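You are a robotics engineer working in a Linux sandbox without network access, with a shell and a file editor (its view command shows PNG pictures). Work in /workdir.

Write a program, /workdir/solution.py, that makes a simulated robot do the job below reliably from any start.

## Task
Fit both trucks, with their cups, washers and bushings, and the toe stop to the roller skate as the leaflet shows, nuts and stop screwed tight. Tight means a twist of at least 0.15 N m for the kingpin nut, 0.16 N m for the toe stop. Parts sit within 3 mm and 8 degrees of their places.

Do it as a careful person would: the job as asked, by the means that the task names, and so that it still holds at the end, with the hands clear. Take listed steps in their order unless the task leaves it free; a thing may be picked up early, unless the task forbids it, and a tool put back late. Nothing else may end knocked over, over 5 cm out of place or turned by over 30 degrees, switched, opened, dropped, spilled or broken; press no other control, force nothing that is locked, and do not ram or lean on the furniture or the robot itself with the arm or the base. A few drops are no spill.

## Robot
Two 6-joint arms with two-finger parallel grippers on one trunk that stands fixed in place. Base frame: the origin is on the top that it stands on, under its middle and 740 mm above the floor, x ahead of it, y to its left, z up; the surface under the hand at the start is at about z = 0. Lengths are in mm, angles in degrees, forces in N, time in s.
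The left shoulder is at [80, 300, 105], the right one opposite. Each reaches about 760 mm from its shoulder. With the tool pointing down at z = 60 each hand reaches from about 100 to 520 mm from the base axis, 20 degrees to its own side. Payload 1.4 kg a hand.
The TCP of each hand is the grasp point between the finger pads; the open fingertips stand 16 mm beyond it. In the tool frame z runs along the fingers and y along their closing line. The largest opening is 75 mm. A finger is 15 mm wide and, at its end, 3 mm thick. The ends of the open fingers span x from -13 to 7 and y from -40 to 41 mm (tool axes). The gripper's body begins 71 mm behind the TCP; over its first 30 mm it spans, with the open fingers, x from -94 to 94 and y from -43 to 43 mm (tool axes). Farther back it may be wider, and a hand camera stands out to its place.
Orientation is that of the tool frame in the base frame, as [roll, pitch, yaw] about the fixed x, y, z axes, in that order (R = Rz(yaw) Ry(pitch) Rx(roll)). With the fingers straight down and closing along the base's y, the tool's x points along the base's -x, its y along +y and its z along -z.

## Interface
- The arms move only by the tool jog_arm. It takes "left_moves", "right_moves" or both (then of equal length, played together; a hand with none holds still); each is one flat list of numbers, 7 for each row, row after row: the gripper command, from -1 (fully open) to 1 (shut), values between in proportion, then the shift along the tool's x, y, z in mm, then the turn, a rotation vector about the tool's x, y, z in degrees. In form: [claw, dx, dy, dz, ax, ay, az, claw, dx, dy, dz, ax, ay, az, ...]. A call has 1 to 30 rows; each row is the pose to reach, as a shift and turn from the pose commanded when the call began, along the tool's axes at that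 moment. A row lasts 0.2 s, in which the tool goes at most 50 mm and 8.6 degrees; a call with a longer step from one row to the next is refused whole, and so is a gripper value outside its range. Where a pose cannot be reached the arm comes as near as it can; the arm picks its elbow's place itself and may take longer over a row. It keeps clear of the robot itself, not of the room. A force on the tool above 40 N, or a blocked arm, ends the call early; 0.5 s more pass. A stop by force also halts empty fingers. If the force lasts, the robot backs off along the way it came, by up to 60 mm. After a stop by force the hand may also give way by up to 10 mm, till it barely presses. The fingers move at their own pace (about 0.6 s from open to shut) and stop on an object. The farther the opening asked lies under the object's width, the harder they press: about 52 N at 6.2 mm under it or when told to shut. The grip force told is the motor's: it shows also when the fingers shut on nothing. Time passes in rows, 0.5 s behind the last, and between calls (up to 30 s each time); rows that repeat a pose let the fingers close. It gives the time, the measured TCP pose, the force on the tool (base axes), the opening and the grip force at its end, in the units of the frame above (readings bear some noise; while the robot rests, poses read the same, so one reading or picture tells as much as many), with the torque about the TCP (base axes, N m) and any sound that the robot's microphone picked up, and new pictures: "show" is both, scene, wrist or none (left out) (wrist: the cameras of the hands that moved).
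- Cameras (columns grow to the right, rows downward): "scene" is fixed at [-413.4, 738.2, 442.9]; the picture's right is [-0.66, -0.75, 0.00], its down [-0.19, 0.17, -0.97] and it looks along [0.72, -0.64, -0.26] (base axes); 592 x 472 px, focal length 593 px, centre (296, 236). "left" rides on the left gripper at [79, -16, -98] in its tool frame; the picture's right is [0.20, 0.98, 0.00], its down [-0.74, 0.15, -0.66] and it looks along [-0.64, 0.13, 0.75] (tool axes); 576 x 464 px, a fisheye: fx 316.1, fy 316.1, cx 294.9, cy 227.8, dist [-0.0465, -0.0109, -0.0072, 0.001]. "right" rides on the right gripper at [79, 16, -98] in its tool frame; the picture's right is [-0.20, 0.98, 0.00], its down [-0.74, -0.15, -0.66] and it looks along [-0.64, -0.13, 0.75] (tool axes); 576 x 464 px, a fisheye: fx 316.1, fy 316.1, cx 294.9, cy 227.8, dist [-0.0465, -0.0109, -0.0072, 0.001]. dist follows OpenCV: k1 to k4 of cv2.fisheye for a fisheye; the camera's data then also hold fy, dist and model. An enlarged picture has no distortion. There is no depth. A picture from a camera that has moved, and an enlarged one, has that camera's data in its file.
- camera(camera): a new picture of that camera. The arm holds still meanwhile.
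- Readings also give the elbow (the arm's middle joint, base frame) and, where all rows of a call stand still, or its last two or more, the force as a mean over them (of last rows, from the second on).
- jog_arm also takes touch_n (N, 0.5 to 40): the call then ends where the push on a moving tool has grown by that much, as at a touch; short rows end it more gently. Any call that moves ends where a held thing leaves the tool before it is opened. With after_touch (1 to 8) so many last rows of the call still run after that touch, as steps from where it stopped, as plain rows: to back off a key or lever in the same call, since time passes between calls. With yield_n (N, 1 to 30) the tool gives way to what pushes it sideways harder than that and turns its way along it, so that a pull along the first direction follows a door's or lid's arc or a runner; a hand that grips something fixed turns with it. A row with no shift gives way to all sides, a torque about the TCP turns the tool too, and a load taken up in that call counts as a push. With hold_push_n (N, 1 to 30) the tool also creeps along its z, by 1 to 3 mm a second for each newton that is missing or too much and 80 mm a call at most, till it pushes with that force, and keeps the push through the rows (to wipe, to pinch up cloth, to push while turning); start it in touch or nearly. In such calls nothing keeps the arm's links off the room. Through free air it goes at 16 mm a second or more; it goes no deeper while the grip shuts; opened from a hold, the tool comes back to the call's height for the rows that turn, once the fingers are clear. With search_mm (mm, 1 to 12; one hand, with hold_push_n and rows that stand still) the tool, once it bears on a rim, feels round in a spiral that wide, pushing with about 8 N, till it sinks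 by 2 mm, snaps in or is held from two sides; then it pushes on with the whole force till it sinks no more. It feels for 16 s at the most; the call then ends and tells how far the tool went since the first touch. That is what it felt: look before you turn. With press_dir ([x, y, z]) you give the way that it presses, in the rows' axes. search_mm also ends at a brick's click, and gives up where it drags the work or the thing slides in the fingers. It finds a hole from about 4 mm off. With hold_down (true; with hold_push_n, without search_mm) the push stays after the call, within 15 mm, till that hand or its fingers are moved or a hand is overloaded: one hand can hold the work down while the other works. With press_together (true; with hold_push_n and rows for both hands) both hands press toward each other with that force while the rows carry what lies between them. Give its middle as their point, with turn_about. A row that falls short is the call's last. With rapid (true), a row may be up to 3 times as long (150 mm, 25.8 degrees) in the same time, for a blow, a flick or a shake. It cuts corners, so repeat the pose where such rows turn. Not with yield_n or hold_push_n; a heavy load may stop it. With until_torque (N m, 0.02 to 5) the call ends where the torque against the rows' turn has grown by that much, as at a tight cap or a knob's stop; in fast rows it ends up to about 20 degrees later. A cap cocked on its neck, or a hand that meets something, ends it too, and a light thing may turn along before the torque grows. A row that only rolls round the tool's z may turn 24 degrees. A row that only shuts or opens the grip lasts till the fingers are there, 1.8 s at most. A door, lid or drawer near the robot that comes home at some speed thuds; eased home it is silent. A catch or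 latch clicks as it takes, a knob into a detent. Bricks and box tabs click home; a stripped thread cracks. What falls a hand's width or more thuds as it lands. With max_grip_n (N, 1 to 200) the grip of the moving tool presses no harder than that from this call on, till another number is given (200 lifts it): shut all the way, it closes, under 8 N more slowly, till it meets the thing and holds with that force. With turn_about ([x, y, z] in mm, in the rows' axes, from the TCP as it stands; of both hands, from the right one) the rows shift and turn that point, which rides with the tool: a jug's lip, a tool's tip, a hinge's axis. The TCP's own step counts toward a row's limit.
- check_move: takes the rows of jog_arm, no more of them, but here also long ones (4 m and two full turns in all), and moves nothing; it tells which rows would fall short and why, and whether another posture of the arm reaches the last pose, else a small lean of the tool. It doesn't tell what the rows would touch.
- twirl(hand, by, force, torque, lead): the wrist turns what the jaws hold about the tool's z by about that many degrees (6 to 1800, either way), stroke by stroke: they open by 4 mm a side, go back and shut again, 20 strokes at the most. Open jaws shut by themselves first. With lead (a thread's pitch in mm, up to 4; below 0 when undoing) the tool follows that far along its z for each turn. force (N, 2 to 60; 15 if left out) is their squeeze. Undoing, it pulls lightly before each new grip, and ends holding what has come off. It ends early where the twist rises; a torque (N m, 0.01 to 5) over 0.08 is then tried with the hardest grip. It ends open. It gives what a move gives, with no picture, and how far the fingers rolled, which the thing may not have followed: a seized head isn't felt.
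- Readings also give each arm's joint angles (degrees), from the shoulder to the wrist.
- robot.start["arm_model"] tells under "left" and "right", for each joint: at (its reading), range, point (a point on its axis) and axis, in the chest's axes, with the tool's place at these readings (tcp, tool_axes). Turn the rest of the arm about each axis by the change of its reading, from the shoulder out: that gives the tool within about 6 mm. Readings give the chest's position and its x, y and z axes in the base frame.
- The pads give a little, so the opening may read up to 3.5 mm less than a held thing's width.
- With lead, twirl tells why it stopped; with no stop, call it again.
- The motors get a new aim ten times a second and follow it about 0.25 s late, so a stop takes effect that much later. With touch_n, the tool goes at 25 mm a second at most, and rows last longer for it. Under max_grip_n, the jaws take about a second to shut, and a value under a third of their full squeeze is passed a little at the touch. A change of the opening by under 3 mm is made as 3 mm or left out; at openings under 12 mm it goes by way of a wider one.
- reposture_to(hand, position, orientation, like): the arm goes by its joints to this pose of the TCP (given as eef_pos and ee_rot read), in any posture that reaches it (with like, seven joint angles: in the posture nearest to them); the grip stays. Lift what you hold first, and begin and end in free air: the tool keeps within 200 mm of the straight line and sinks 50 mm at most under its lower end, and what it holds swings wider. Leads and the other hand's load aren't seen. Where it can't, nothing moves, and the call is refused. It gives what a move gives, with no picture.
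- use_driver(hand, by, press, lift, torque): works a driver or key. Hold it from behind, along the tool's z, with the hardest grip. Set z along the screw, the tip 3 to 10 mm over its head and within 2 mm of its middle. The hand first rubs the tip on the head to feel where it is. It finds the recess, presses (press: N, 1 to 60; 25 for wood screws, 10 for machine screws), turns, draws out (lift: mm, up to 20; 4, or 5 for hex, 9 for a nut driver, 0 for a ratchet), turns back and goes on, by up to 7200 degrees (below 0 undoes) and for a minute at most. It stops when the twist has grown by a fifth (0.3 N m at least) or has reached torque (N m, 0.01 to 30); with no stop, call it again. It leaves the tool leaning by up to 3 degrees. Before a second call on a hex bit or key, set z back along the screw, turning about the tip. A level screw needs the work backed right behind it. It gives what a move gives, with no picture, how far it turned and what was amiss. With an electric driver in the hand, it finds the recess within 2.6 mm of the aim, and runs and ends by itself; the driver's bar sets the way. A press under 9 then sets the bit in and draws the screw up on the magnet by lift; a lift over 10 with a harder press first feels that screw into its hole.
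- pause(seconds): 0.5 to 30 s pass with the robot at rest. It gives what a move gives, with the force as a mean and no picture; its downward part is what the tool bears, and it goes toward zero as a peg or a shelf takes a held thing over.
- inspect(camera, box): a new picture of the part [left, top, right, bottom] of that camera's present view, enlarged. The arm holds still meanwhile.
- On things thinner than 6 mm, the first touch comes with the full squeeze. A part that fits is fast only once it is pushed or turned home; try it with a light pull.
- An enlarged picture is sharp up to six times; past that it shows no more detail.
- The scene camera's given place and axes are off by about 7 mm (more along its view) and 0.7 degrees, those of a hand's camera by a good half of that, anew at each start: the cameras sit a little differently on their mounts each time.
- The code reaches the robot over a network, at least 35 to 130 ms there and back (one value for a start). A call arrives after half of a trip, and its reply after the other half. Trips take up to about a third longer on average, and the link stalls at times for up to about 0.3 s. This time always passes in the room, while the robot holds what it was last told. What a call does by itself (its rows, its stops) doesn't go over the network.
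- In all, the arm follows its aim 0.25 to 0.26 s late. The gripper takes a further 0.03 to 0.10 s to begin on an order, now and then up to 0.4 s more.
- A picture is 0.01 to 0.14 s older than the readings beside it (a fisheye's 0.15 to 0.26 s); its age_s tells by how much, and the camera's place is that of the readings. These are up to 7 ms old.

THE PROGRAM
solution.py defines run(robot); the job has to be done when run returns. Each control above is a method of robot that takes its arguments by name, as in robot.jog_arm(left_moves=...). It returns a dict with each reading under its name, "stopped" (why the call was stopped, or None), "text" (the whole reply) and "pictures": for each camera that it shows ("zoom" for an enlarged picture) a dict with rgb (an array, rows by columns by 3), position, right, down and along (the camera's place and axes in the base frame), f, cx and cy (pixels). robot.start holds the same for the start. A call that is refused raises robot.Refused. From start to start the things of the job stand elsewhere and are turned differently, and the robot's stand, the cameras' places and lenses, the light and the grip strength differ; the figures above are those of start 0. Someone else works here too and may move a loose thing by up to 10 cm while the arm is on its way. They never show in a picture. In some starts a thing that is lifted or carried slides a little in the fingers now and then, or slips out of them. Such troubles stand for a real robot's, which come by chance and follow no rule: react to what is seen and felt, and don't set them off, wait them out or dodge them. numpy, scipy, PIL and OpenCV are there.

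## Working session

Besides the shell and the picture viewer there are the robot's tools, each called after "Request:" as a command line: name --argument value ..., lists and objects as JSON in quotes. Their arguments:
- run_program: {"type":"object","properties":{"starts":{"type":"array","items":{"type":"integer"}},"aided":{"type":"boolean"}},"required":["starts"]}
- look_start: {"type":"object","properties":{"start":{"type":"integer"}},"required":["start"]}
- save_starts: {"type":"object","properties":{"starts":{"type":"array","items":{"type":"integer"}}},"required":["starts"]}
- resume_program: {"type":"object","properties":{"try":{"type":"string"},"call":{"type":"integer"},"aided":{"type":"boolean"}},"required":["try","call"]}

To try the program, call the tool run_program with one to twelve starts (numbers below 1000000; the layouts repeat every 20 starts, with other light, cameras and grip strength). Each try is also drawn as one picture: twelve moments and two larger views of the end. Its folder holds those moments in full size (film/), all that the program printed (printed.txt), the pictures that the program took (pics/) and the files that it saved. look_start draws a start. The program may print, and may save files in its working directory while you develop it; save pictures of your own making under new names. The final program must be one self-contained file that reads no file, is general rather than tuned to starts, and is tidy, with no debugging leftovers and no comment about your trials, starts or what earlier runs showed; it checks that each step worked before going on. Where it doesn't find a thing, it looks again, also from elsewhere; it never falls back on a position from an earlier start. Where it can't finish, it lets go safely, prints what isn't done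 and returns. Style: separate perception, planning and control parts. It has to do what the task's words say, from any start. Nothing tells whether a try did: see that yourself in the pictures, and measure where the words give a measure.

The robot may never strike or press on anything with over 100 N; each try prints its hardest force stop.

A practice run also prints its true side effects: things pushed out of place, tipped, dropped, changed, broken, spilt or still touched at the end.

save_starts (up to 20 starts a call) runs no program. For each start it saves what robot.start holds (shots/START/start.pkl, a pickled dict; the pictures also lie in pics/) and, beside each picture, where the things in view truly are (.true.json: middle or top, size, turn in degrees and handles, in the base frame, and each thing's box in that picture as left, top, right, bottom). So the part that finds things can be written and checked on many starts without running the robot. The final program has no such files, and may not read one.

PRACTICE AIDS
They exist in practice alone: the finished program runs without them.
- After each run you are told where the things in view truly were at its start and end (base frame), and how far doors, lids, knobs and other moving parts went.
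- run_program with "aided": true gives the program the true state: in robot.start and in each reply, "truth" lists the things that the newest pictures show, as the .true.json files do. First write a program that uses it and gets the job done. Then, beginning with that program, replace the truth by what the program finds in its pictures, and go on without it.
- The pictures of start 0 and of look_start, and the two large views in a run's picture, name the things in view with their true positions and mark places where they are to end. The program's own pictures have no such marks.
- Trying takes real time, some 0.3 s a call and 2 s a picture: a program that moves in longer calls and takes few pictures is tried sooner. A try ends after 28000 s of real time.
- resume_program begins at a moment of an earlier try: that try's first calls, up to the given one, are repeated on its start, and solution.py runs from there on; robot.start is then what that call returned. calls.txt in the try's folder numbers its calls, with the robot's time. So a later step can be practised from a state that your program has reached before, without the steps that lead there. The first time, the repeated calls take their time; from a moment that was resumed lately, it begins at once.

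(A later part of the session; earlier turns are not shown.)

```bash
cd /workdir; cut -c1-190 runs/008_start2/notes.txt | sed 's/  */ /g'
```

```text
[0 0s 0] mount [ 80.48 -16.43 -99.68]
[0 0s 1] hand left True 0.77 [ 0.09 1.1 1.59 -1.72 2.57 4.08] [ 2.07 2.7 3.78 24.29 21.91 8.78]
[0 0s 1] mount [ 86.12 19.09 -93.53]
[0 0s 1] hand right True 0.85 [-1.62 -0.82 4.19 -1.33 -1.65 -1.87] [ 2.07 2.7 3.57 19.12 11.03 8.76]
[4 5s 7] hand left True 0.75 [-0.26 0.65 -0.7 2.63 -1.61 -3.04] [0.43 0.52 0.5 1.56 1.96 1.71]
[5 5s 8] mount [ 80.89 -16.15 -99.37]
[7 7s 11] hand left True 0.84 [-0.19 0.32 -0.25 -0.23 0.34 0.03] [0.28 0.38 0.32 1.48 1.16 0.85]
[9 10s 14] hand left True 0.64 [-0.31 0.37 -0.06 1.13 0.31 2.88] [0.41 0.38 0.54 1.33 1.6 1.26]
[11 12s 18] hand left True 0.63 [-0.46 0.28 0.18 0.31 0.36 -0.93] [0.35 0.29 0.49 1.34 1.68 1.35]
[14 18s 24] hand right True 0.82 [ 0.2 0.21 0.28 -0.84 -2.02 -2.05] [0.6 1.2 0.75 3.27 2.67 2.24]
[15 18s 25] mount [ 86.51 18.77 -93.59]
[17 21s 28] hand right True 0.82 [ 0.21 -0.02 0.03 0.23 -0.86 -0.05] [0.34 0.34 0.39 1.44 1.2 0.91]
[19 24s 32] hand right True 0.70 [ 0.12 0.46 0.01 1.36 -0.46 -0.36] [0.44 0.36 0.53 1.32 1.53 1.09]
[21 27s 37] hand right True 0.72 [ 0.12 0.58 0.45 3.06 -1.52 1.63] [0.42 0.38 0.62 1.96 1.85 1.28]
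[22 30s 39] [('cup', array([-95., 78., 20.])), ('washer', array([-95., 245., 23.])), ('bushing', array([-93., 200., 18.])), ('truck', array([ 45. , 221.5, 32. ])), ('bushing', array([-4
[22 30s 47] PICK rear cup left cost 1.5 [-95. 78. 20.] lean 40 29.2 [ 54.21 -14.21 143.08 15.57 114.24 33.07]
[24 44s 60] hand left True 0.62 [-1.06 0.33 -0.04 2.67 1.57 3.63] [0.6 0.6 0.68 2.54 2.53 1.55]
[25 44s 61] part 0.71 est [-96.22 76.03 19.47] tilt 0.1 truth [-95. 78. 20.] 0 69.0
[26 47s 62] settle [-0.32 -0.41 1.45] [ 0.18 0.25 0.18 -0.23 0.58 0.39]
[27 49s 64] settle [-0.46 -0.57 0.04] [-0.22 0. 0.39 -0.5 0.02 -0.04]
[28 49s 65] part 0.55 est [-96.85 76.11 19.13] tilt 0.2 truth [-95. 78. 20.] 0 69.0
[29 51s 66] down [ 0.16 -0.33 0.74] [ 0.2 -0.5 0.5]
[30 53s 68] gap 14.0 [ 0.13 -0.2 -0.42]
[31 55s 71] gap 14.0
[31 55s 71] PLACE 1.5502404198715136
[36 69s 95] seen [0.33 0.31] [0.64 0.68] inhand [ 0.17 3.34 -0.14 0.11 0.09 -1.3 ] tools [-1.14 1.4 -0.8 ] [ 0.01 -2.52 -5.61]
[36 69s 95] [-0.19 4.62 16.08] [ 3.22 -2.19] est [ -0.19 79.62 226.78] tilt 3.9 truth [ 0. 80. 227.] 1 48.0
[37 73s 99] settle [-0.07 -0.1 -0.42] [ 0.15 -0.12 -0.07 -0.07 0.22 0.12]
[39 73s 102] seen [0.25 0.38] [0.61 0.66] inhand [ 0.48 -0.52 -0.46 0.34 -0.01 -0.57] tools [-0.21 -0.56 0.58] [-0.16 -0.11 -0.34]
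[39 73s 102] [-0.73 -0.35 10.38] [-0.37 0.99] est [ -0.73 74.65 221.08] tilt 1.1 truth [ -1. 75. 221.] 4 48.0
[40 76s 106] settle [-0.31 0.53 -0.12] [ 0.14 -0.03 -0.15 -0.12 0.18 0.41]
[42 76s 109] seen [0.29 0.37] [0.63 0.7 ] inhand [ 0.61 -0.49 -0.55 -0.19 0.06 0.24] tools [ 0.19 0.9 -0.32] [-0.11 -0.13 -0.16]
[42 76s 109] [0.17 1.37 9.51] [-0.01 0.64] est [ 0.17 76.37 220.21] tilt 0.6 truth [ 0. 76. 220.] 3 48.0
[43 80s 113] settle [ 0.59 -0.35 0.37] [ 0.38 -0.12 -0.05 -0.04 0.67 0.29]
[45 80s 116] seen [0.29 0.38] [0.62 0.67] inhand [-0. 0.17 0. 0. 0.01 -0.01] tools [ 0. 0.36 -0.46] [-0.01 0.01 -0.12]
[45 80s 116] [ 0.54 -0.08 9.92] [0.33 0.28] est [ 0.54 74.92 220.62] tilt 0.4 truth [ 1. 75. 220.] 2 48.0
[46 83s 119] settle [ 0.24 -0.07 -0.03] [ 0.21 -0.16 -0.01 -0.04 0.27 0.3 ]
[48 83s 122] seen [0.28 0.38] [0.63 0.67] inhand [ 0.05 -0.07 -0.05 0. -0.01 0.02] tools [-0.12 0.09 -0.17] [-0. -0. -0.09]
[48 83s 122] [0.18 0.08 9.79] [-0.19 -0.16] est [ 0.18 75.08 220.49] tilt 0.3 truth [ 0. 75. 220.] 3 48.0
[49 87s 127] low [-0.54 -1.12 4.68] F [-0.2 0.1 2.2] M [ 0.01 0. -0.05] gap 14.0
[51 87s 131] seen [0.08 0.14] [0.58 0.64] inhand [-1.05 -1.79 0.95 0.29 -0.07 0.15] tools [0.53 0.71 0.24] [-0.1 -0.13 -0.07]
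[51 87s 131] [-0.09 -0.36 4.61] [-3.35 0.12] est [ -0.09 74.64 215.31] tilt 3.4 truth [ 0. 75. 215.] 4 48.0
[52 89s 136] push [-0.24 0.28 2.55] F [-0.5 0.8 2.9] M [ 0. 0.05 -0.05] gap 14.0
[53 90s 139] push [-0.21 -0.03 0.41] F [-0.7 1.6 3.9] M [-0.02 0.02 -0.01] gap 14.0
[55 90s 142] seen [0.06 0.06] [0.55 0.63] inhand [-0.2 -0.01 0.18 -0.11 0.01 0.15] tools [-0.04 -0.21 0.41] [-0.06 -0.12 -0.06]
[55 90s 142] [-0.08 -0.36 0.8 ] [-3.79 0.12] est [ -0.08 74.64 211.5 ] tilt 3.8 truth [ 0. 75. 212.] 4 48.0
[60 96s 155] seen [0.51 0.38] [0.62 0.63] inhand [-0.33 -2.87 -0. -0.63 -0.02 0.93] tools [-0.27 0.09 -1.33] [-0.05 -0.09 -0.08]
[60 96s 155] [-0.63 -0.02 0.93] [-2.87 0.33] est [ -0.63 74.98 211.63] tilt 2.9 truth [ -1. 75. 212.] 3 48.0
[60 96s 155] PICK rear lower washer left cost 0.1 [-95. 245. 23.] lean 40 38 [-11.77 -12.57 139.1 51.85 49.53 -88.43]
[63 108s 166] hand left True 0.62 [ 0.47 0.29 -0.44 -0.25 -1.3 0.44] [0.43 0.43 0.77 1.43 1.75 0.85]
[64 108s 167] part 0.66 est [-95.21 246.28 22.74] tilt 0.3 truth [-95. 245. 23.] 0 -90.0
[65 111s 169] settle [1.25 1.91 2.06] [ 0.2 0.26 0.26 -0.32 0.07 0.17]
[66 113s 170] settle [-0.45 -0.72 -0.7 ] [ 0.16 0.13 0.13 -0.21 0.25 -0.06]
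[67 113s 171] part 0.70 est [-95.14 246.5 22.33] tilt 0.4 truth [-95. 245. 23.] 0 -90.0
[68 115s 173] down [ 0.64 -0.59 -0.44] [0.6 0.4 0.7]
[69 116s 177] gap 22.3 [-0.26 -0.01 -1.12]
[70 118s 181] gap 22.3
[70 118s 181] PLACE 0.03433296916226946
[75 128s 200] seen [0.71 0.59] [0.7 0.66] inhand [-0.16 0.07 0.13 0.56 -0.01 -0.82] tools [-0.02 0.65 -0.46] [-0.26 -0.25 -0.5 ]
[75 128s 200] [-0.63 1.86 53.89] [ 0.08 -0.79] est [ -0.63 40.86 261.89] tilt 0.8 truth [ 0. 41. 262.] 1 -49.0
[76 132s 205] settle [0.24 0.32 0.55] [ 0.13 -0.3 0.28 -0.46 0.06 0.42]
[78 132s 208] seen [0.7 0.59] [0.7 0.65] inhand [-0.03 0.06 0.02 0.02 -0.01 -0.01] tools [ 0.35 0.38 -0.26] [-0.08 -0.08 -0.22]
[78 132s 208] [ 0.55 0.71 48.97] [ 0.15 -0.14] est [ 0.55 39.71 256.97] tilt 0.2 truth [ 1. 40. 257.] 1 -48.0
[79 135s 212] settle [ 0.07 -1.2 -0.68] [ 0.17 -0.38 0.17 -0.25 0.45 0.37]
[81 135s 215] seen [0.71 0.56] [0.73 0.67] inhand [ 0.02 0.02 -0.01 0.05 -0.04 -0.07] tools [0.03 0.26 0.17] [-0.11 -0.15 -0.02]
[81 135s 215] [-0.02 -0.98 48.21] [0.19 0.32] est [ -0.02 38.02 256.21] tilt 0.4 truth [ 0. 38. 256.] 1 -48.0
[82 138s 219] settle [-0.48 0.23 -0.35] [-0.02 -0.14 -0.22 -0.02 0.03 0.29]
[84 138s 222] seen [0.67 0.55] [0.71 0.66] inhand [-0.02 -0.06 0.01 -0.05 0.04 0.07] tools [ 0.01 -0.18 -0.04] [-0.09 -0.09 -0.03]
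[84 138s 222] [-0.34 0.06 48.29] [-0.29 -0.09] est [ -0.34 39.06 256.29] tilt 0.3 truth [ 0. 39. 256.] 0 -48.0
[85 142s 228] low [-0.25 0.2 25.94] F [ 0.6 -0.7 1. ] M [0. 0.03 0.02] gap 22.3
[87 142s 231] seen [0.7 0.28] [0.67 0.66] inhand [-0.04 0.81 0.03 0.55 -0.23 -0.77] tools [-0.2 -0.8 0.32] [-0.09 0.01 -0.05]
[87 142s 231] [-1.32 -0.26 26.52] [ 0.67 -0.61] est [ -1.32 38.74 234.52] tilt 0.9 truth [ -1. 39. 234.] 1 -49.0
[91 147s 239] seen [0.67 0.67] [0.64 0.69] inhand [ 0.03 -0.47 0. 0.47 -0.23 0.13] tools [-0.05 0.83 0.18] [-0.02 -0.05 -0.03]
[91 147s 239] [ 0.47 -0.23 0.13] [-0.47 -0.03] est [ 0.47 38.77 208.13] tilt 0.5 truth [ 0. 39. 208.] 0 -49.0
[91 147s 241] PICK rear lower bushing left cost 0.2 [-93. 200. 18.] lean 40 35.0 [ 0.62 -9.3 137.23 49.61 49.34 -87.6 ]
[94 160s 251] hand left True 0.82 [ 0.06 0.12 -0.23 0.28 -0.41 -0.26] [0.27 0.33 0.47 1.11 1.27 0.68]
[95 160s 252] part 0.66 est [-93.27 201.26 17.56] tilt 1.2 truth [-93. 200. 18.] 0 66.0
[96 162s 254] settle [0.53 1.11 1.75] [ 0.21 0.24 0.12 -0.48 0.28 0.34]
[97 164s 255] settle [1.28 0.09 0.21] [ 0.11 0.23 0.23 -0.26 0.12 0.32]
[98 164s 256] part 0.57 est [-92.86 201.03 17.09] tilt 1.2 truth [-93. 200. 18.] 0 66.0
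[99 166s 257] down [-1.28 -0.01 -0.38] [-0.1 -0.1 1.3]
[100 168s 262] gap 18.7 [-0.98 0.29 -1.46]
[101 170s 265] gap 18.7
[101 170s 265] PLACE 0.14037794368334408
[106 180s 281] seen [0.33 0.61] [0.65 0.7 ] inhand [ 0.2 0.57 -0.17 0.5 0.08 -0.72] tools [-0.07 0.75 -0.48] [-0.62 0.14 0.84]
[106 180s 281] [-0.82 1.65 51.73] [ 1.14 -0.5 ] est [ -0.82 40.65 266.93] tilt 1.2 truth [ -1. 41. 267.] 2 120.0
[107 184s 284] settle [-0.09 0.29 0.04] [ 0.29 -0.15 0.04 -0.22 0.48 0.16]
[109 184s 288] seen [0.3 0.56] [0.66 0.7 ] inhand [ 0.01 -0.16 -0.01 0.02 0.01 -0.02] tools [-0.01 -0.37 0.16] [ 0.17 -0.33 0.2 ]
[109 184s 288] [-0.11 -0.11 46.53] [-0.19 0.38] est [ -0.11 38.89 261.73] tilt 0.4 truth [ 0. 39. 262.] 0 121.0
[110 188s 291] settle [-0.35 -0.02 -0.97] [ 0.15 -0.02 -0.32 -0.03 0.27 0.26]
[112 188s 294] seen [0.29 0.55] [0.67 0.7 ] inhand [-0.06 0. 0.05 0. -0. -0. ] tools [ 0.18 0.36 -0.09] [ 0.11 -0.16 0.08]
[112 188s 294] [-0.15 0.38 45.23] [-0.17 -0.3 ] est [ -0.15 39.38 260.43] tilt 0.3 truth [ 0. 39. 261.] 1 121.0
[113 191s 297] settle [ 0.82 -0.29 0. ] [ 0.31 -0.43 0.23 -0.39 0.54 0.26]
[115 191s 300] seen [0.32 0.58] [0.68 0.71] inhand [ 0.05 0.15 -0.04 0.02 -0. -0. ] tools [ 0.07 0.12 -0.07] [ 0.04 -0.14 0.15]
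[115 191s 300] [ 0.82 -0.17 46.19] [0.45 0. ] est [ 0.82 38.83 261.39] tilt 0.4 truth [ 1. 39. 262.] 1 121.0
[116 194s 303] settle [-0. 0.27 -0.27] [ 0.27 -0.26 -0.08 -0.15 0.37 0.29]
[118 194s 306] seen [0.3 0.54] [0.67 0.7 ] inhand [-0.05 -0.08 0.04 -0.02 0.03 0.02] tools [ 0.03 -0.03 0.12] [ 0.05 -0.07 0.04]
[118 194s 306] [ 0.11 0.26 46.16] [-0.29 -0.04] est [ 0.11 39.26 261.36] tilt 0.3 truth [ 0. 39. 262.] 0 121.0
[119 199s 312] low [-0.73 -0.81 18.1 ] F [-0.9 -0.7 0.2] M [-0.01 0. -0.02] gap 18.7
[121 199s 315] seen [0.34 0.44] [0.6 0.61] inhand [ 0.23 -0.12 -0.2 -0.02 -0.1 0.01] tools [ 0.11 0.29 -0.05] [ 0.08 0.06 -0.07]
[121 199s 315] [-0.65 -0.6 18.06] [-0.23 0.21] est [ -0.65 38.4 233.26] tilt 0.3 truth [ -1. 38. 233.] 0 121.0
[125 205s 323] seen [0.56 0.51] [0.61 0.64] inhand [ 0.27 -1.61 0. -0.64 -0.5 0.18] tools [ 0.12 -0.14 0.02] [ 0.12 -0.11 0.05]
[125 205s 323] [-0.64 -0.5 0.18] [-1.61 -0.27] est [ -0.64 38.5 215.38] tilt 1.6 truth [ -1. 38. 216.] 0 121.0
[125 205s 326] PICK rear truck left cost 6.8 [ 45. 221.5 32. ] lean 41 29.8 [ -6.83 -1.36 130.08 14.09 65.9 9.48]
[128 216s 335] hand left True 0.79 [ 0.08 -0.24 -0.17 -1.38 -0.37 0.01] [0.3 0.27 0.38 1.3 1.19 0.64]
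[129 216s 337] part 0.64 est [ 45.27 235.99 32.42] tilt 1.0 truth [ 45. 235. 32.] 0 90.0
[130 219s 338] settle [0.15 2.62 2.18] [ 0.16 0.23 0.24 -0.34 0.25 0.41]
[131 221s 340] settle [ 0.84 -0.61 1.13] [ 0.04 0.26 0.42 -0.36 0.12 -0.02]
[132 221s 341] part 0.63 est [ 45.01 236.34 31.8 ] tilt 0.7 truth [ 45. 235. 32.] 0 90.0
[133 224s 345] down [11.43 0.08 13.36] [-0.8 -0.1 5.4]
[134 225s 348] gap 0.0 [13.24 2.84 11.7 ]
[135 227s 352] gap 0.0
[135 227s 352] PLACE 0.7991523397660426
[140 239s 366] seen [0.02 0.05] [0.65 0.67] inhand [-3.68 -3.67 1.43 -4.06 -0.02 -2.38] tools [-0.63 0.3 -0.06] [-0.49 0.32 -1.24]
[140 239s 366] [ 0.21 2.39 43.72] [-2.38 -4.05] est [ -0.28 54.85 268.46] tilt 4.7 truth [ 46. 234. 32.] 0 83.0
[141 244s 369] settle [ 1.24 0.21 -0.33] [ 0.11 -0.33 0.18 -0.29 0.06 0.16]
[143 244s 372] seen [0.01 0.03] [0.65 0.68] inhand [ 0.74 0.02 -0.1 0.29 -0.65 1.44] tools [ 0.21 0.56 -0. ] [-0. 0.13 0.09]
[143 244s 372] [ 2.23 -0.46 33.02] [-0.36 0.57] est [ 2.22 52.04 256.69] tilt 0.7 truth [ 46. 234. 32.] 0 83.0
[144 247s 374] settle [-0.24 0.8 -0.17] [ 0.4 -0.27 0.09 -0.37 0.53 0.15]
[146 247s 377] seen [0.01 0.04] [0.64 0.68] inhand [-0.78 -0.02 -0.99 -0.09 -0.52 -0.87] tools [-0.04 0.12 0.01] [-0. 0.09 0.01]
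[146 247s 377] [-0.85 0.68 35.17] [0.83 0.17] est [ -1.13 53.18 258.93] tilt 0.8 truth [ 46. 234. 32.] 0 83.0
[147 251s 379] settle [ 0.36 -0.74 0.26] [ 0.28 -0.05 -0.31 0.2 0.41 0.11]
[149 251s 382] seen [0.01 0.04] [0.65 0.68] inhand [ 2.9 0.11 -0.06 -0.08 0.15 0.58] tools [-0.2 -0.3 -0.17] [-0.01 0.06 0.01]
[149 251s 382] [ 0.75 -1.23 33.96] [-0.81 2.61] est [ 1.12 51.25 257.15] tilt 2.7 truth [ 46. 234. 32.] 0 83.0
[150 254s 384] settle [-0.59 -0.21 0.05] [ 0.23 -0.11 -0.16 -0. 0.5 0.29]
[152 254s 386] seen [0.01 0.04] [0.65 0.67] inhand [-0.24 -3.02 -0.15 -1.76 -0.25 -0.33] tools [-0.13 -0.05 -0.16] [0.01 0.03 0.02]
[152 254s 386] [ 0.46 0.06 35.45] [-2.57 -0.1 ] est [ 0.15 52.56 259.26] tilt 2.6 truth [ 46. 234. 32.] 0 83.0
[153 257s 388] settle [ 0.41 0.33 -0.05] [ 0.2 -0.27 0.11 -0.26 0.19 0.02]
[156 259s 392] seen [0.02 0.04] [0.68 0.66] inhand [-3.01 -1.33 -1.41 -2.14 -0.23 -0.79] tools [0.16 0.53 0.16] [0.01 0.03 0. ]
[156 259s 392] [ 2.04 0.55 17.46] [-0.08 -1.93] est [ 1.28 53.02 241.71] tilt 1.9 truth [ 46. 234. 32.] 0 83.0
[157 263s 396] low [-1.96 -3.49 -1.13] F [0.5 0.3 0.6] M [-0.03 -0.02 0.01] gap 0.0
[159 263s 399] seen [0.01 0.07] [0.66 0.66] inhand [-0.79 3.84 -2.89 0.96 0.12 1.66] tools [ 0.35 1.13 -0.24] [-0.07 0.04 -0.02]
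[159 263s 399] [-1.59 -3.06 -3.18] [4.62 0.32] est [ -1.72 49.44 220.55] tilt 4.6 truth [ 46. 234. 32.] 0 83.0
[163 268s 409] seen [0.04 0.03] [0.66 0.69] inhand [ 3.86 -1.09 1.44 2.17 -0.85 0.68] tools [1.13 1.25 0.24] [-0.04 0.06 -0.05]
[163 268s 409] [ 2.17 -0.85 0.68] [-1.04 -3.87] est [ 1.83 51.62 225.38] tilt 4.0 truth [ 46. 234. 32.] 0 83.0
```

```bash
cd /workdir && ls && wc -l src/*.py dev/*.py x2.py && cat src/a_geometry.py src/b_shapes.py
```

```text
dev
env.py
mk.sh
mont.py
old
pics
res8.pkl
runs
shots
skate.pkl
skate2.pkl
solution.py
src
start0
t1.py
x2.py
  252 src/a_geometry.py
  107 src/b_shapes.py
  250 src/c_robot.py
  272 src/d_fit.py
   79 src/e_world.py
  104 src/f_space.py
  147 src/g_plan.py
   88 src/h_rig.py
  113 dev/base0.py
   40 dev/bundle.py
    4 dev/cp.py
   51 dev/explore.py
   23 dev/fake.py
   33 dev/hooks.py
   21 dev/load.py
   25 dev/rec.py
   18 dev/viz.py
   90 x2.py
 1717 total
"""Fits the trucks and the toe stop to a roller skate with two arms.

Lengths are in mm and angles in degrees. A pose is a 4 x 4 matrix, and a twist is a
rotation vector followed by a shift. The file has five parts: geometry, the shapes
of the job, perception, planning and control.
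"""
import itertools

import cv2
import numpy as np
from scipy.linalg import block_diag
from scipy.spatial import ConvexHull
from scipy.spatial.transform import Rotation

# ======================================================================================
# Geometry
# ======================================================================================

EX, EY, EZ = np.eye(3)
DEG = np.pi / 180


def norm(v):
    return np.linalg.norm(v, axis=-1)


def unit(v):
    v = np.asarray(v, float)
    return v / np.maximum(norm(v)[..., None], 1e-12)


def angle_between(a, b):
    return np.arccos(np.clip((unit(a) * unit(b)).sum(-1), -1, 1)) / DEG


def rot(vector):
    return Rotation.from_rotvec(np.asarray(vector, float) * DEG).as_matrix()


def rotvec(R):
    return Rotation.from_matrix(R).as_rotvec() / DEG


def rot_onto(a, b):
    """The smallest rotation that takes direction a to direction b."""
    axis = np.cross(unit(a), unit(b))
    if norm(axis) < 1e-9:
        axis = np.cross(a, EX if abs(unit(a)[0]) < 0.9 else EY)
    return rot(unit(axis) * angle_between(a, b))


def pose(R, p=(0, 0, 0)):
    T = np.zeros(np.broadcast_shapes(np.shape(R)[:-2], np.shape(p)[:-1]) + (4, 4))
    T[..., :3, :3], T[..., :3, 3], T[..., 3, 3] = R, p, 1
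    return T


def shift(p):
    return pose(np.eye(3), p)


def turn(vector, about=(0, 0, 0)):
    R = rot(vector)
    return pose(R, about - R @ np.asarray(about, float))


def inverse(T):
    R = np.swapaxes(T[..., :3, :3], -1, -2)
    return pose(R, -(R @ T[..., :3, 3:])[..., 0])


def apply(T, points):
    return np.asarray(points, float) @ T[:3, :3].T + T[:3, 3]


def from_twist(v):
    v = np.asarray(v, float)
    return pose(rot(v[..., :3]), v[..., 3:])


def to_twist(T):
    return np.concatenate([rotvec(T[..., :3, :3]), T[..., :3, 3]], -1)


def heading(degrees):
    a = np.asarray(degrees, float) * DEG
    return np.stack([np.cos(a), np.sin(a), np.zeros_like(a)], -1)


def spread(a, b, step):
    """Evenly spaced points on the line from a to b, and the line's direction at each."""
    count = int(norm(b - a) / step + 0.5)
    t = (np.arange(count)[:, None] + 0.5) / max(count, 1)
    return a + t * (b - a), np.tile(unit(b - a), (count, 1))


class Lathe:
    """A solid of revolution about z.

    The profile lists (r, z) counter-clockwise. Of its corners, those in `rims` show as
    lines on the surface; the others show only where they bound the outline.
    """

    def __init__(self, paint, profile, rims=(), at=np.eye(4), weight=1.0):
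        self.paint, self.rims, self.at, self.weight = paint, rims, at, weight
        self.profile = np.array(profile, float)
        run = np.diff(self.profile, axis=0)
        self.normals = unit(np.c_[run[:, 1], -run[:, 0]])
        r, z = self.profile.T
        self.middle = EZ * (z.min() + z.max()) / 2
        self.bound = np.hypot(r, z - self.middle[2]).max()

    def edges(self, eye, step):
        P, N = self.profile, self.normals
        side, bearing = np.hypot(*eye[:2]) + 1e-9, np.arctan2(eye[1], eye[0])
        level = N[:, 0] * P[:-1, 0] + N[:, 1] * (P[:-1, 1] - eye[2])
        found = []
        for i, (r, z) in enumerate(P[:-1]):
            if r > 0:
                a = np.linspace(0, 2 * np.pi, max(int(2 * np.pi * r / step), 8), endpoint=False)
                before, after = (N[k, 0] * side * np.cos(a) > level[k] for k in (i - 1, i))
                out = heading((a[before | after if i in self.rims else before ^ after] + bearing) / DEG)
                found.append((out * r + EZ * z, out[:, [1, 0, 2]] * [-1, 1, 0]))
            if abs(level[i]) < abs(N[i, 0]) * side:
                half = np.arccos(level[i] / (N[i, 0] * side))
                for out in heading(np.array([bearing - half, bearing + half]) / DEG):
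                    found.append(spread(out * r + EZ * z, out * P[i + 1, 0] + EZ * P[i + 1, 1], step))
        return found

    def depth(self, eye, rays):
        nearest = np.full(len(rays), np.inf)
        dd, od, oo = (rays[:, :2] ** 2).sum(1), rays[:, :2] @ eye[:2], eye[:2] @ eye[:2]
        dz = rays[:, 2]
        with np.errstate(all="ignore"):
            for (r0, z0), (r1, z1) in zip(self.profile, self.profile[1:]):
                if z0 == z1:
                    t = (z0 - eye[2]) / dz
                    rr = oo + t * (2 * od + t * dd)
                    hits = [(t, (rr - r0 * r0) * (rr - r1 * r1) <= 0)]
                else:
                    k = (r1 - r0) / (z1 - z0)
                    r = r0 + k * (eye[2] - z0)
                    a, b = dd - (k * dz) ** 2, od - r * k * dz
                    root = np.sqrt(b * b - a * (oo - r * r))
                    hits = [(t, (eye[2] + t * dz - z0) * (eye[2] + t * dz - z1) <= 0)
                            for t in ((-b - root) / a, (root - b) / a)]
                for t, inside in hits:
                    nearest = np.where(inside & (t > 0) & (t < nearest), t, nearest)
        return nearest


class Block:
    """The convex hull of some corners. Folds sharper than `crease` degrees show as lines."""

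    def __init__(self, paint, corners, crease=60.0, at=np.eye(4), weight=1.0):
        self.paint, self.at, self.weight = paint, at, weight
        self.corners = np.array(corners, float)
        hull = ConvexHull(self.corners)
        self.planes = np.unique(hull.equations.round(6), axis=0)
        self.folds = []
        for i, (triangle, neighbours) in enumerate(zip(hull.simplices, hull.neighbors)):
            for k, j in enumerate(neighbours):
                bend = angle_between(hull.equations[i, :3], hull.equations[j, :3])
                if i < j and bend > 0.5:
                    ends = self.corners[np.delete(triangle, k)]
                    self.folds.append((ends, hull.equations[[i, j]], bend > crease))
        self.middle = self.corners.mean(0)
        self.bound = norm(self.corners - self.middle).max()

    def edges(self, eye, step):
        found = []
        for ends, planes, sharp in self.folds:
            facing = (planes[:, :3] @ eye + planes[:, 3] > 0).sum()
            if facing == 1 or (sharp and facing == 2):
                found.append(spread(*ends, step))
        return found

    def depth(self, eye, rays):
        slope = rays @ self.planes[:, :3].T
        with np.errstate(all="ignore"):
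            t = -(self.planes[:, :3] @ eye + self.planes[:, 3]) / slope
        enter = np.where(slope < 0, t, -np.inf).max(1)
        leave = np.where(slope >= 0, t, np.inf).min(1)
        return np.where((enter <= leave) & (enter > 0), enter, np.inf)


def prism(outline, bottom, top):
    return [(x, y, z) for x, y in outline for z in (bottom, top)]


def box(low, high):
    return list(itertools.product(*zip(low, high)))


def rod(radius, bottom, top):
    return [(0, bottom), (radius, bottom), (radius, top), (0, top)]


def ring(outer, inner, bottom, top, bevel, mouth):
    """The profile of a ring with bevelled edges outside and inside."""
    return [(inner + mouth, bottom), (outer - bevel, bottom), (outer, bottom + bevel), (outer, top - bevel),
            (outer - bevel, top), (inner + mouth, top), (inner, top - mouth), (inner, bottom + mouth),
            (inner + mouth, bottom)]


def rounded(corners, cuts):
    """A polygon with arcs that begin `cuts` before its corners."""
    corners, outline = np.array(corners, float), []
    for before, corner, after, cut in zip(np.roll(corners, 1, 0), corners, np.roll(corners, -1, 0), cuts):
        a, b = unit(before - corner), unit(after - corner)
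        bulge = 2 * np.sin(angle_between(a, b) * DEG / 2)
        outline += [corner + cut * ((1 - t) ** 2 * a + t * t * b) / ((1 - t) ** 2 + bulge * t * (1 - t) + t * t)
                    for t in np.linspace(0, 1, 5 if cut else 1)]
    return outline


def beads(a, b, radius):
    """Spheres (x, y, z, radius) that cover a capsule."""
    count = int(norm(np.subtract(a, b)) / max(radius, 3)) + 2
    return np.c_[np.linspace(a, b, count), np.full(count, radius)]


def place_beads(T, spheres):
    return spheres[:, :3] @ np.swapaxes(T[..., :3, :3], -1, -2) + T[..., None, :3, 3]


def slab(T, low, high):
    return T @ shift(np.add(low, high) / 2), np.subtract(high, low) / 2


def drum(T, radius, bottom, top):
    return T @ shift(EZ * (bottom + top) / 2), (radius, (top - bottom) / 2)


class Frame:
    """A pose relative to a parent frame. With a covariance, fits may move it."""

    def __init__(self, T, sigma=None, parent=None):
        self.parent = parent
        self.expect(T, sigma)

    def expect(self, T, sigma):
        """Sets the pose, and how far it may be off: six deviations or a covariance."""
        self.T, self.prior = T.copy(), T.copy()
        self.cov = np.diag(np.square(sigma)) if np.ndim(sigma) == 1 else sigma

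    def chain(self):
        return [self] + (self.parent.chain() if self.parent else [])

    @property
    def world(self):
        return self.parent.world @ self.T if self.parent else self.T


# ======================================================================================
# The shapes of the job. The world frame is the board's: the table top under its middle.
# ======================================================================================

ORIGIN = np.eye(4)
MAT_HALF, MAT_TOP = np.array([130.0, 330.0]), 12.0
SKATE = shift((0, 5, 202.8))
LEAFLET = pose(rot([0, 32, 0]), (157, 0, 0))
PINS = [SKATE @ shift((0, y, 0)) for y in (34, -34)]
SOCKETS = [SKATE @ shift((0, y, 0)) for y in (70, -70)]
BOSS = SKATE @ shift((0, -106, 0))
PIN_TOP, SOCKET_TOP, BOSS_TOP = 49.7, 7.0, 24.0
WASHER_PEGS = [shift((-95, y, 0)) for y in (300, 245, -245, -300)]
TRUCK_PEGS = [shift((45, y, 0)) for y in (222, -222)]
STOP_HOLDER = shift((-95, -174, 0))


def floor_level(p):
    return MAT_TOP * (np.abs(np.asarray(p)[..., :2]) < MAT_HALF).all(-1)


def mirrored(half):
    return half + [(-x, y) for x, y in half[::-1]]


BENCH_SHAPE = [
    Block("wood", box((-500, -900, -30), (400, 900, 0)), weight=0),
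    Block("mat", box((*-MAT_HALF, 0), (*MAT_HALF, MAT_TOP))),
    Block("black", prism(rounded(mirrored([(59, -77), (59, 108.5)]), [4] * 4), MAT_TOP, 21.5), crease=99),
    Block("any", box((0, 76, 0), (30, 500, 302)), at=LEAFLET, weight=0),
    Lathe("wood", ring(14, 5, MAT_TOP, 29.5, 0.4, 0.4), (6,), STOP_HOLDER),
    *[Lathe("wood", [(0, 12), (7.5, 12), (7.5, 22), (3.5, 22), (3.5, 28), (1.5, 31), (0, 31)], at=T, weight=0)
      for T in WASHER_PEGS],
    *[Lathe("wood", [(0, 12), (11, 12), (11, 30), (4, 30), (4, 38), (2, 41), (0, 41)], at=T, weight=0)
      for T in TRUCK_PEGS],
]
SOLE_OUTLINE = mirrored([(15, -106), (36, -88), (44, -50), (34, 85), (18, 105)])
SKATE_SHAPE = [
    Block("black", prism(rounded(mirrored([(12.1, -120), (25.8, -70.5), (20.7, 87.8)]), [7, 0, 7, 7, 0, 7]), -8, 0),
          crease=99, at=SKATE, weight=0.5),
    Block("black", prism(rounded(mirrored([(25.8, -70.5), (20.7, 87.8)]), [0, 7, 7, 0]), -6.1, -1),
          crease=99, at=SKATE, weight=0.5),
    Block("sole", prism(SOLE_OUTLINE, -26, -6.15), at=SKATE, weight=0),
    Block("teal", prism(SOLE_OUTLINE, -50, -26) + box((-32, 5, -165), (32, 90, -160)), at=SKATE, weight=0),
    Lathe("steel", ring(10.5, 4.2, -0.5, BOSS_TOP, 0.5, 1), (2, 6), BOSS),
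    *[Lathe("steel", ring(11.25, 7.9, -0.5, SOCKET_TOP, 0.5, 1), (2, 6), T) for T in SOCKETS],
    *[Lathe("steel", [(0, 0), (8.5, 0), (8.5, 4.05), (3.78, 4.05), (3.78, PIN_TOP - 1), (2.8, PIN_TOP),
                      (0, PIN_TOP)], (2, 3), T) for T in PINS],
]

FLOORS = [slab(ORIGIN, (-700, -900, -50), (500, 900, 0)), slab(ORIGIN, (*-MAT_HALF, -50), (*MAT_HALF, MAT_TOP))]
FIXTURES = [
    slab(ORIGIN, (-59, -77, 0), (59, 109, 22)),
    slab(ORIGIN, (380, -900, 0), (500, 900, 900)),
    slab(ORIGIN, (-500, -700, 0), (500, -578, 900)),
    slab(ORIGIN, (-500, 560, 0), (500, 900, 70)),
    slab(LEAFLET, (-3, 73, 0), (100, 503, 305)),
    slab(SKATE, (-26, -120, -10), (26, 88, 0)),
    slab(SKATE, (-45, -106, -85), (45, 106, -6)),
    slab(SKATE, (-38, -20, -190), (38, 100, -80)),
    drum(BOSS, 10.5, -5, BOSS_TOP),
    drum(STOP_HOLDER, 14, 0, 30),
    *[drum(T, 11.3, -5, SOCKET_TOP) for T in SOCKETS],
    *[drum(T, 4, -5, PIN_TOP) for T in PINS],
    *[drum(T, 7.5, 0, 31) for T in WASHER_PEGS],
    *[drum(T, 11, 0, 41) for T in TRUCK_PEGS],
]


class Kind:
    """A kind of loose part. Its z points up when it is fitted, and its origin is its middle.

    The fingers close on `radius`, and stay above `grip_floor` so that they don't meet the skate.
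    """

    def __init__(self, name, shape, radius, half, grip_floor, two_sided=False):
        self.name, self.shape, self.two_sided = name, shape, two_sided
        self.radius, self.half, self.grip_floor = radius, half, grip_floor
        self.bulk = [drum(ORIGIN, radius, -half, half)]
        self.guards = []
        self.beads = np.array([[0, 0, 0, np.hypot(radius, half)]])


CUP = Kind("cup", [Lathe("white", [(0, -7.9), (7.05, -7.9), (7.6, -7.35), (7.6, 7.35), (7.05, 7.9), (5.75, 7.9),
                                   (4.5, 6.65), (4.5, -5), (0, -5)], (3, 6))], 7.6, 7.9, 0.6)
WASHER = Kind("washer", [Lathe("steel", ring(12, 4.6, -1.2, 1.2, 0.4, 0.3), (3,))], 12, 1.2, -6, True)
BUSHING = Kind("bushing", [Lathe("yellow", ring(10.5, 4.5, -6, 6, 0.7, 0.7), (6, 7))], 10.5, 6, -3.5, True)
NUT = Kind("nut", [Lathe("yellow", ring(10.95, 4.3, -5.5, 5.5, 0.4, 0.5), (6, 7))], 11, 5.5, -3, True)
STOP = Kind("toe stop", [
    Lathe("pink", [(0, -5.1), (11.8, -5.1), (19, -1), (19, 15.3), (17.9, 17.9), (15.3, 19), (0, 19)], (2,)),
    Lathe("steel", [(0, -19), (2.9, -19), (3.9, -18), (3.9, -5.1), (0, -5.1)])], 19, 19, 3)

AXLE = pose(rot([-90, 0, 0]), (24, 0, 9.2))
WHEELS = [AXLE @ shift(EZ * along) for along in (-55, 55)]
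PIVOT = np.array([36, 0, -17.8])
TRUCK = Kind("truck", [
    Lathe("steel", ring(13, 5.9, -2.6, 2.6, 0.3, 0.3), (3, 6)),
    Lathe("steel", [(0, -38.7), (4.65, -38.7), (7.9, -10), (7.9, 10), (4.65, 38.7), (0, 38.7)], at=AXLE),
    Lathe("steel", rod(4, 0, 15.3), at=shift(PIVOT)),
    Block("steel", box((11, -7.5, -2.5), (39, 7.5, 2.5)), weight=0.5),
    *[Lathe("pink", [(0, -9), (14.9, -9), (14.9, -15), (23.85, -15), (27, -11.85), (27, 11.85), (23.85, 15),
                     (14.9, 15), (14.9, 9), (0, 9)], (2, 7), T) for T in WHEELS]], 7.9, 2.6, 3.6)
TRUCK.guards = [drum(T, 27, -15, 15) for T in WHEELS]
TRUCK.bulk = TRUCK.guards + [drum(AXLE, 8, -40, 40), drum(ORIGIN, 13, -2.6, 2.6), drum(shift(PIVOT), 7, 0, 20)]
TRUCK.beads = np.array([(24, -55, 9, 30), (24, 55, 9, 30), (0, 0, 0, 14), (30, 0, -3, 20)], float)
```

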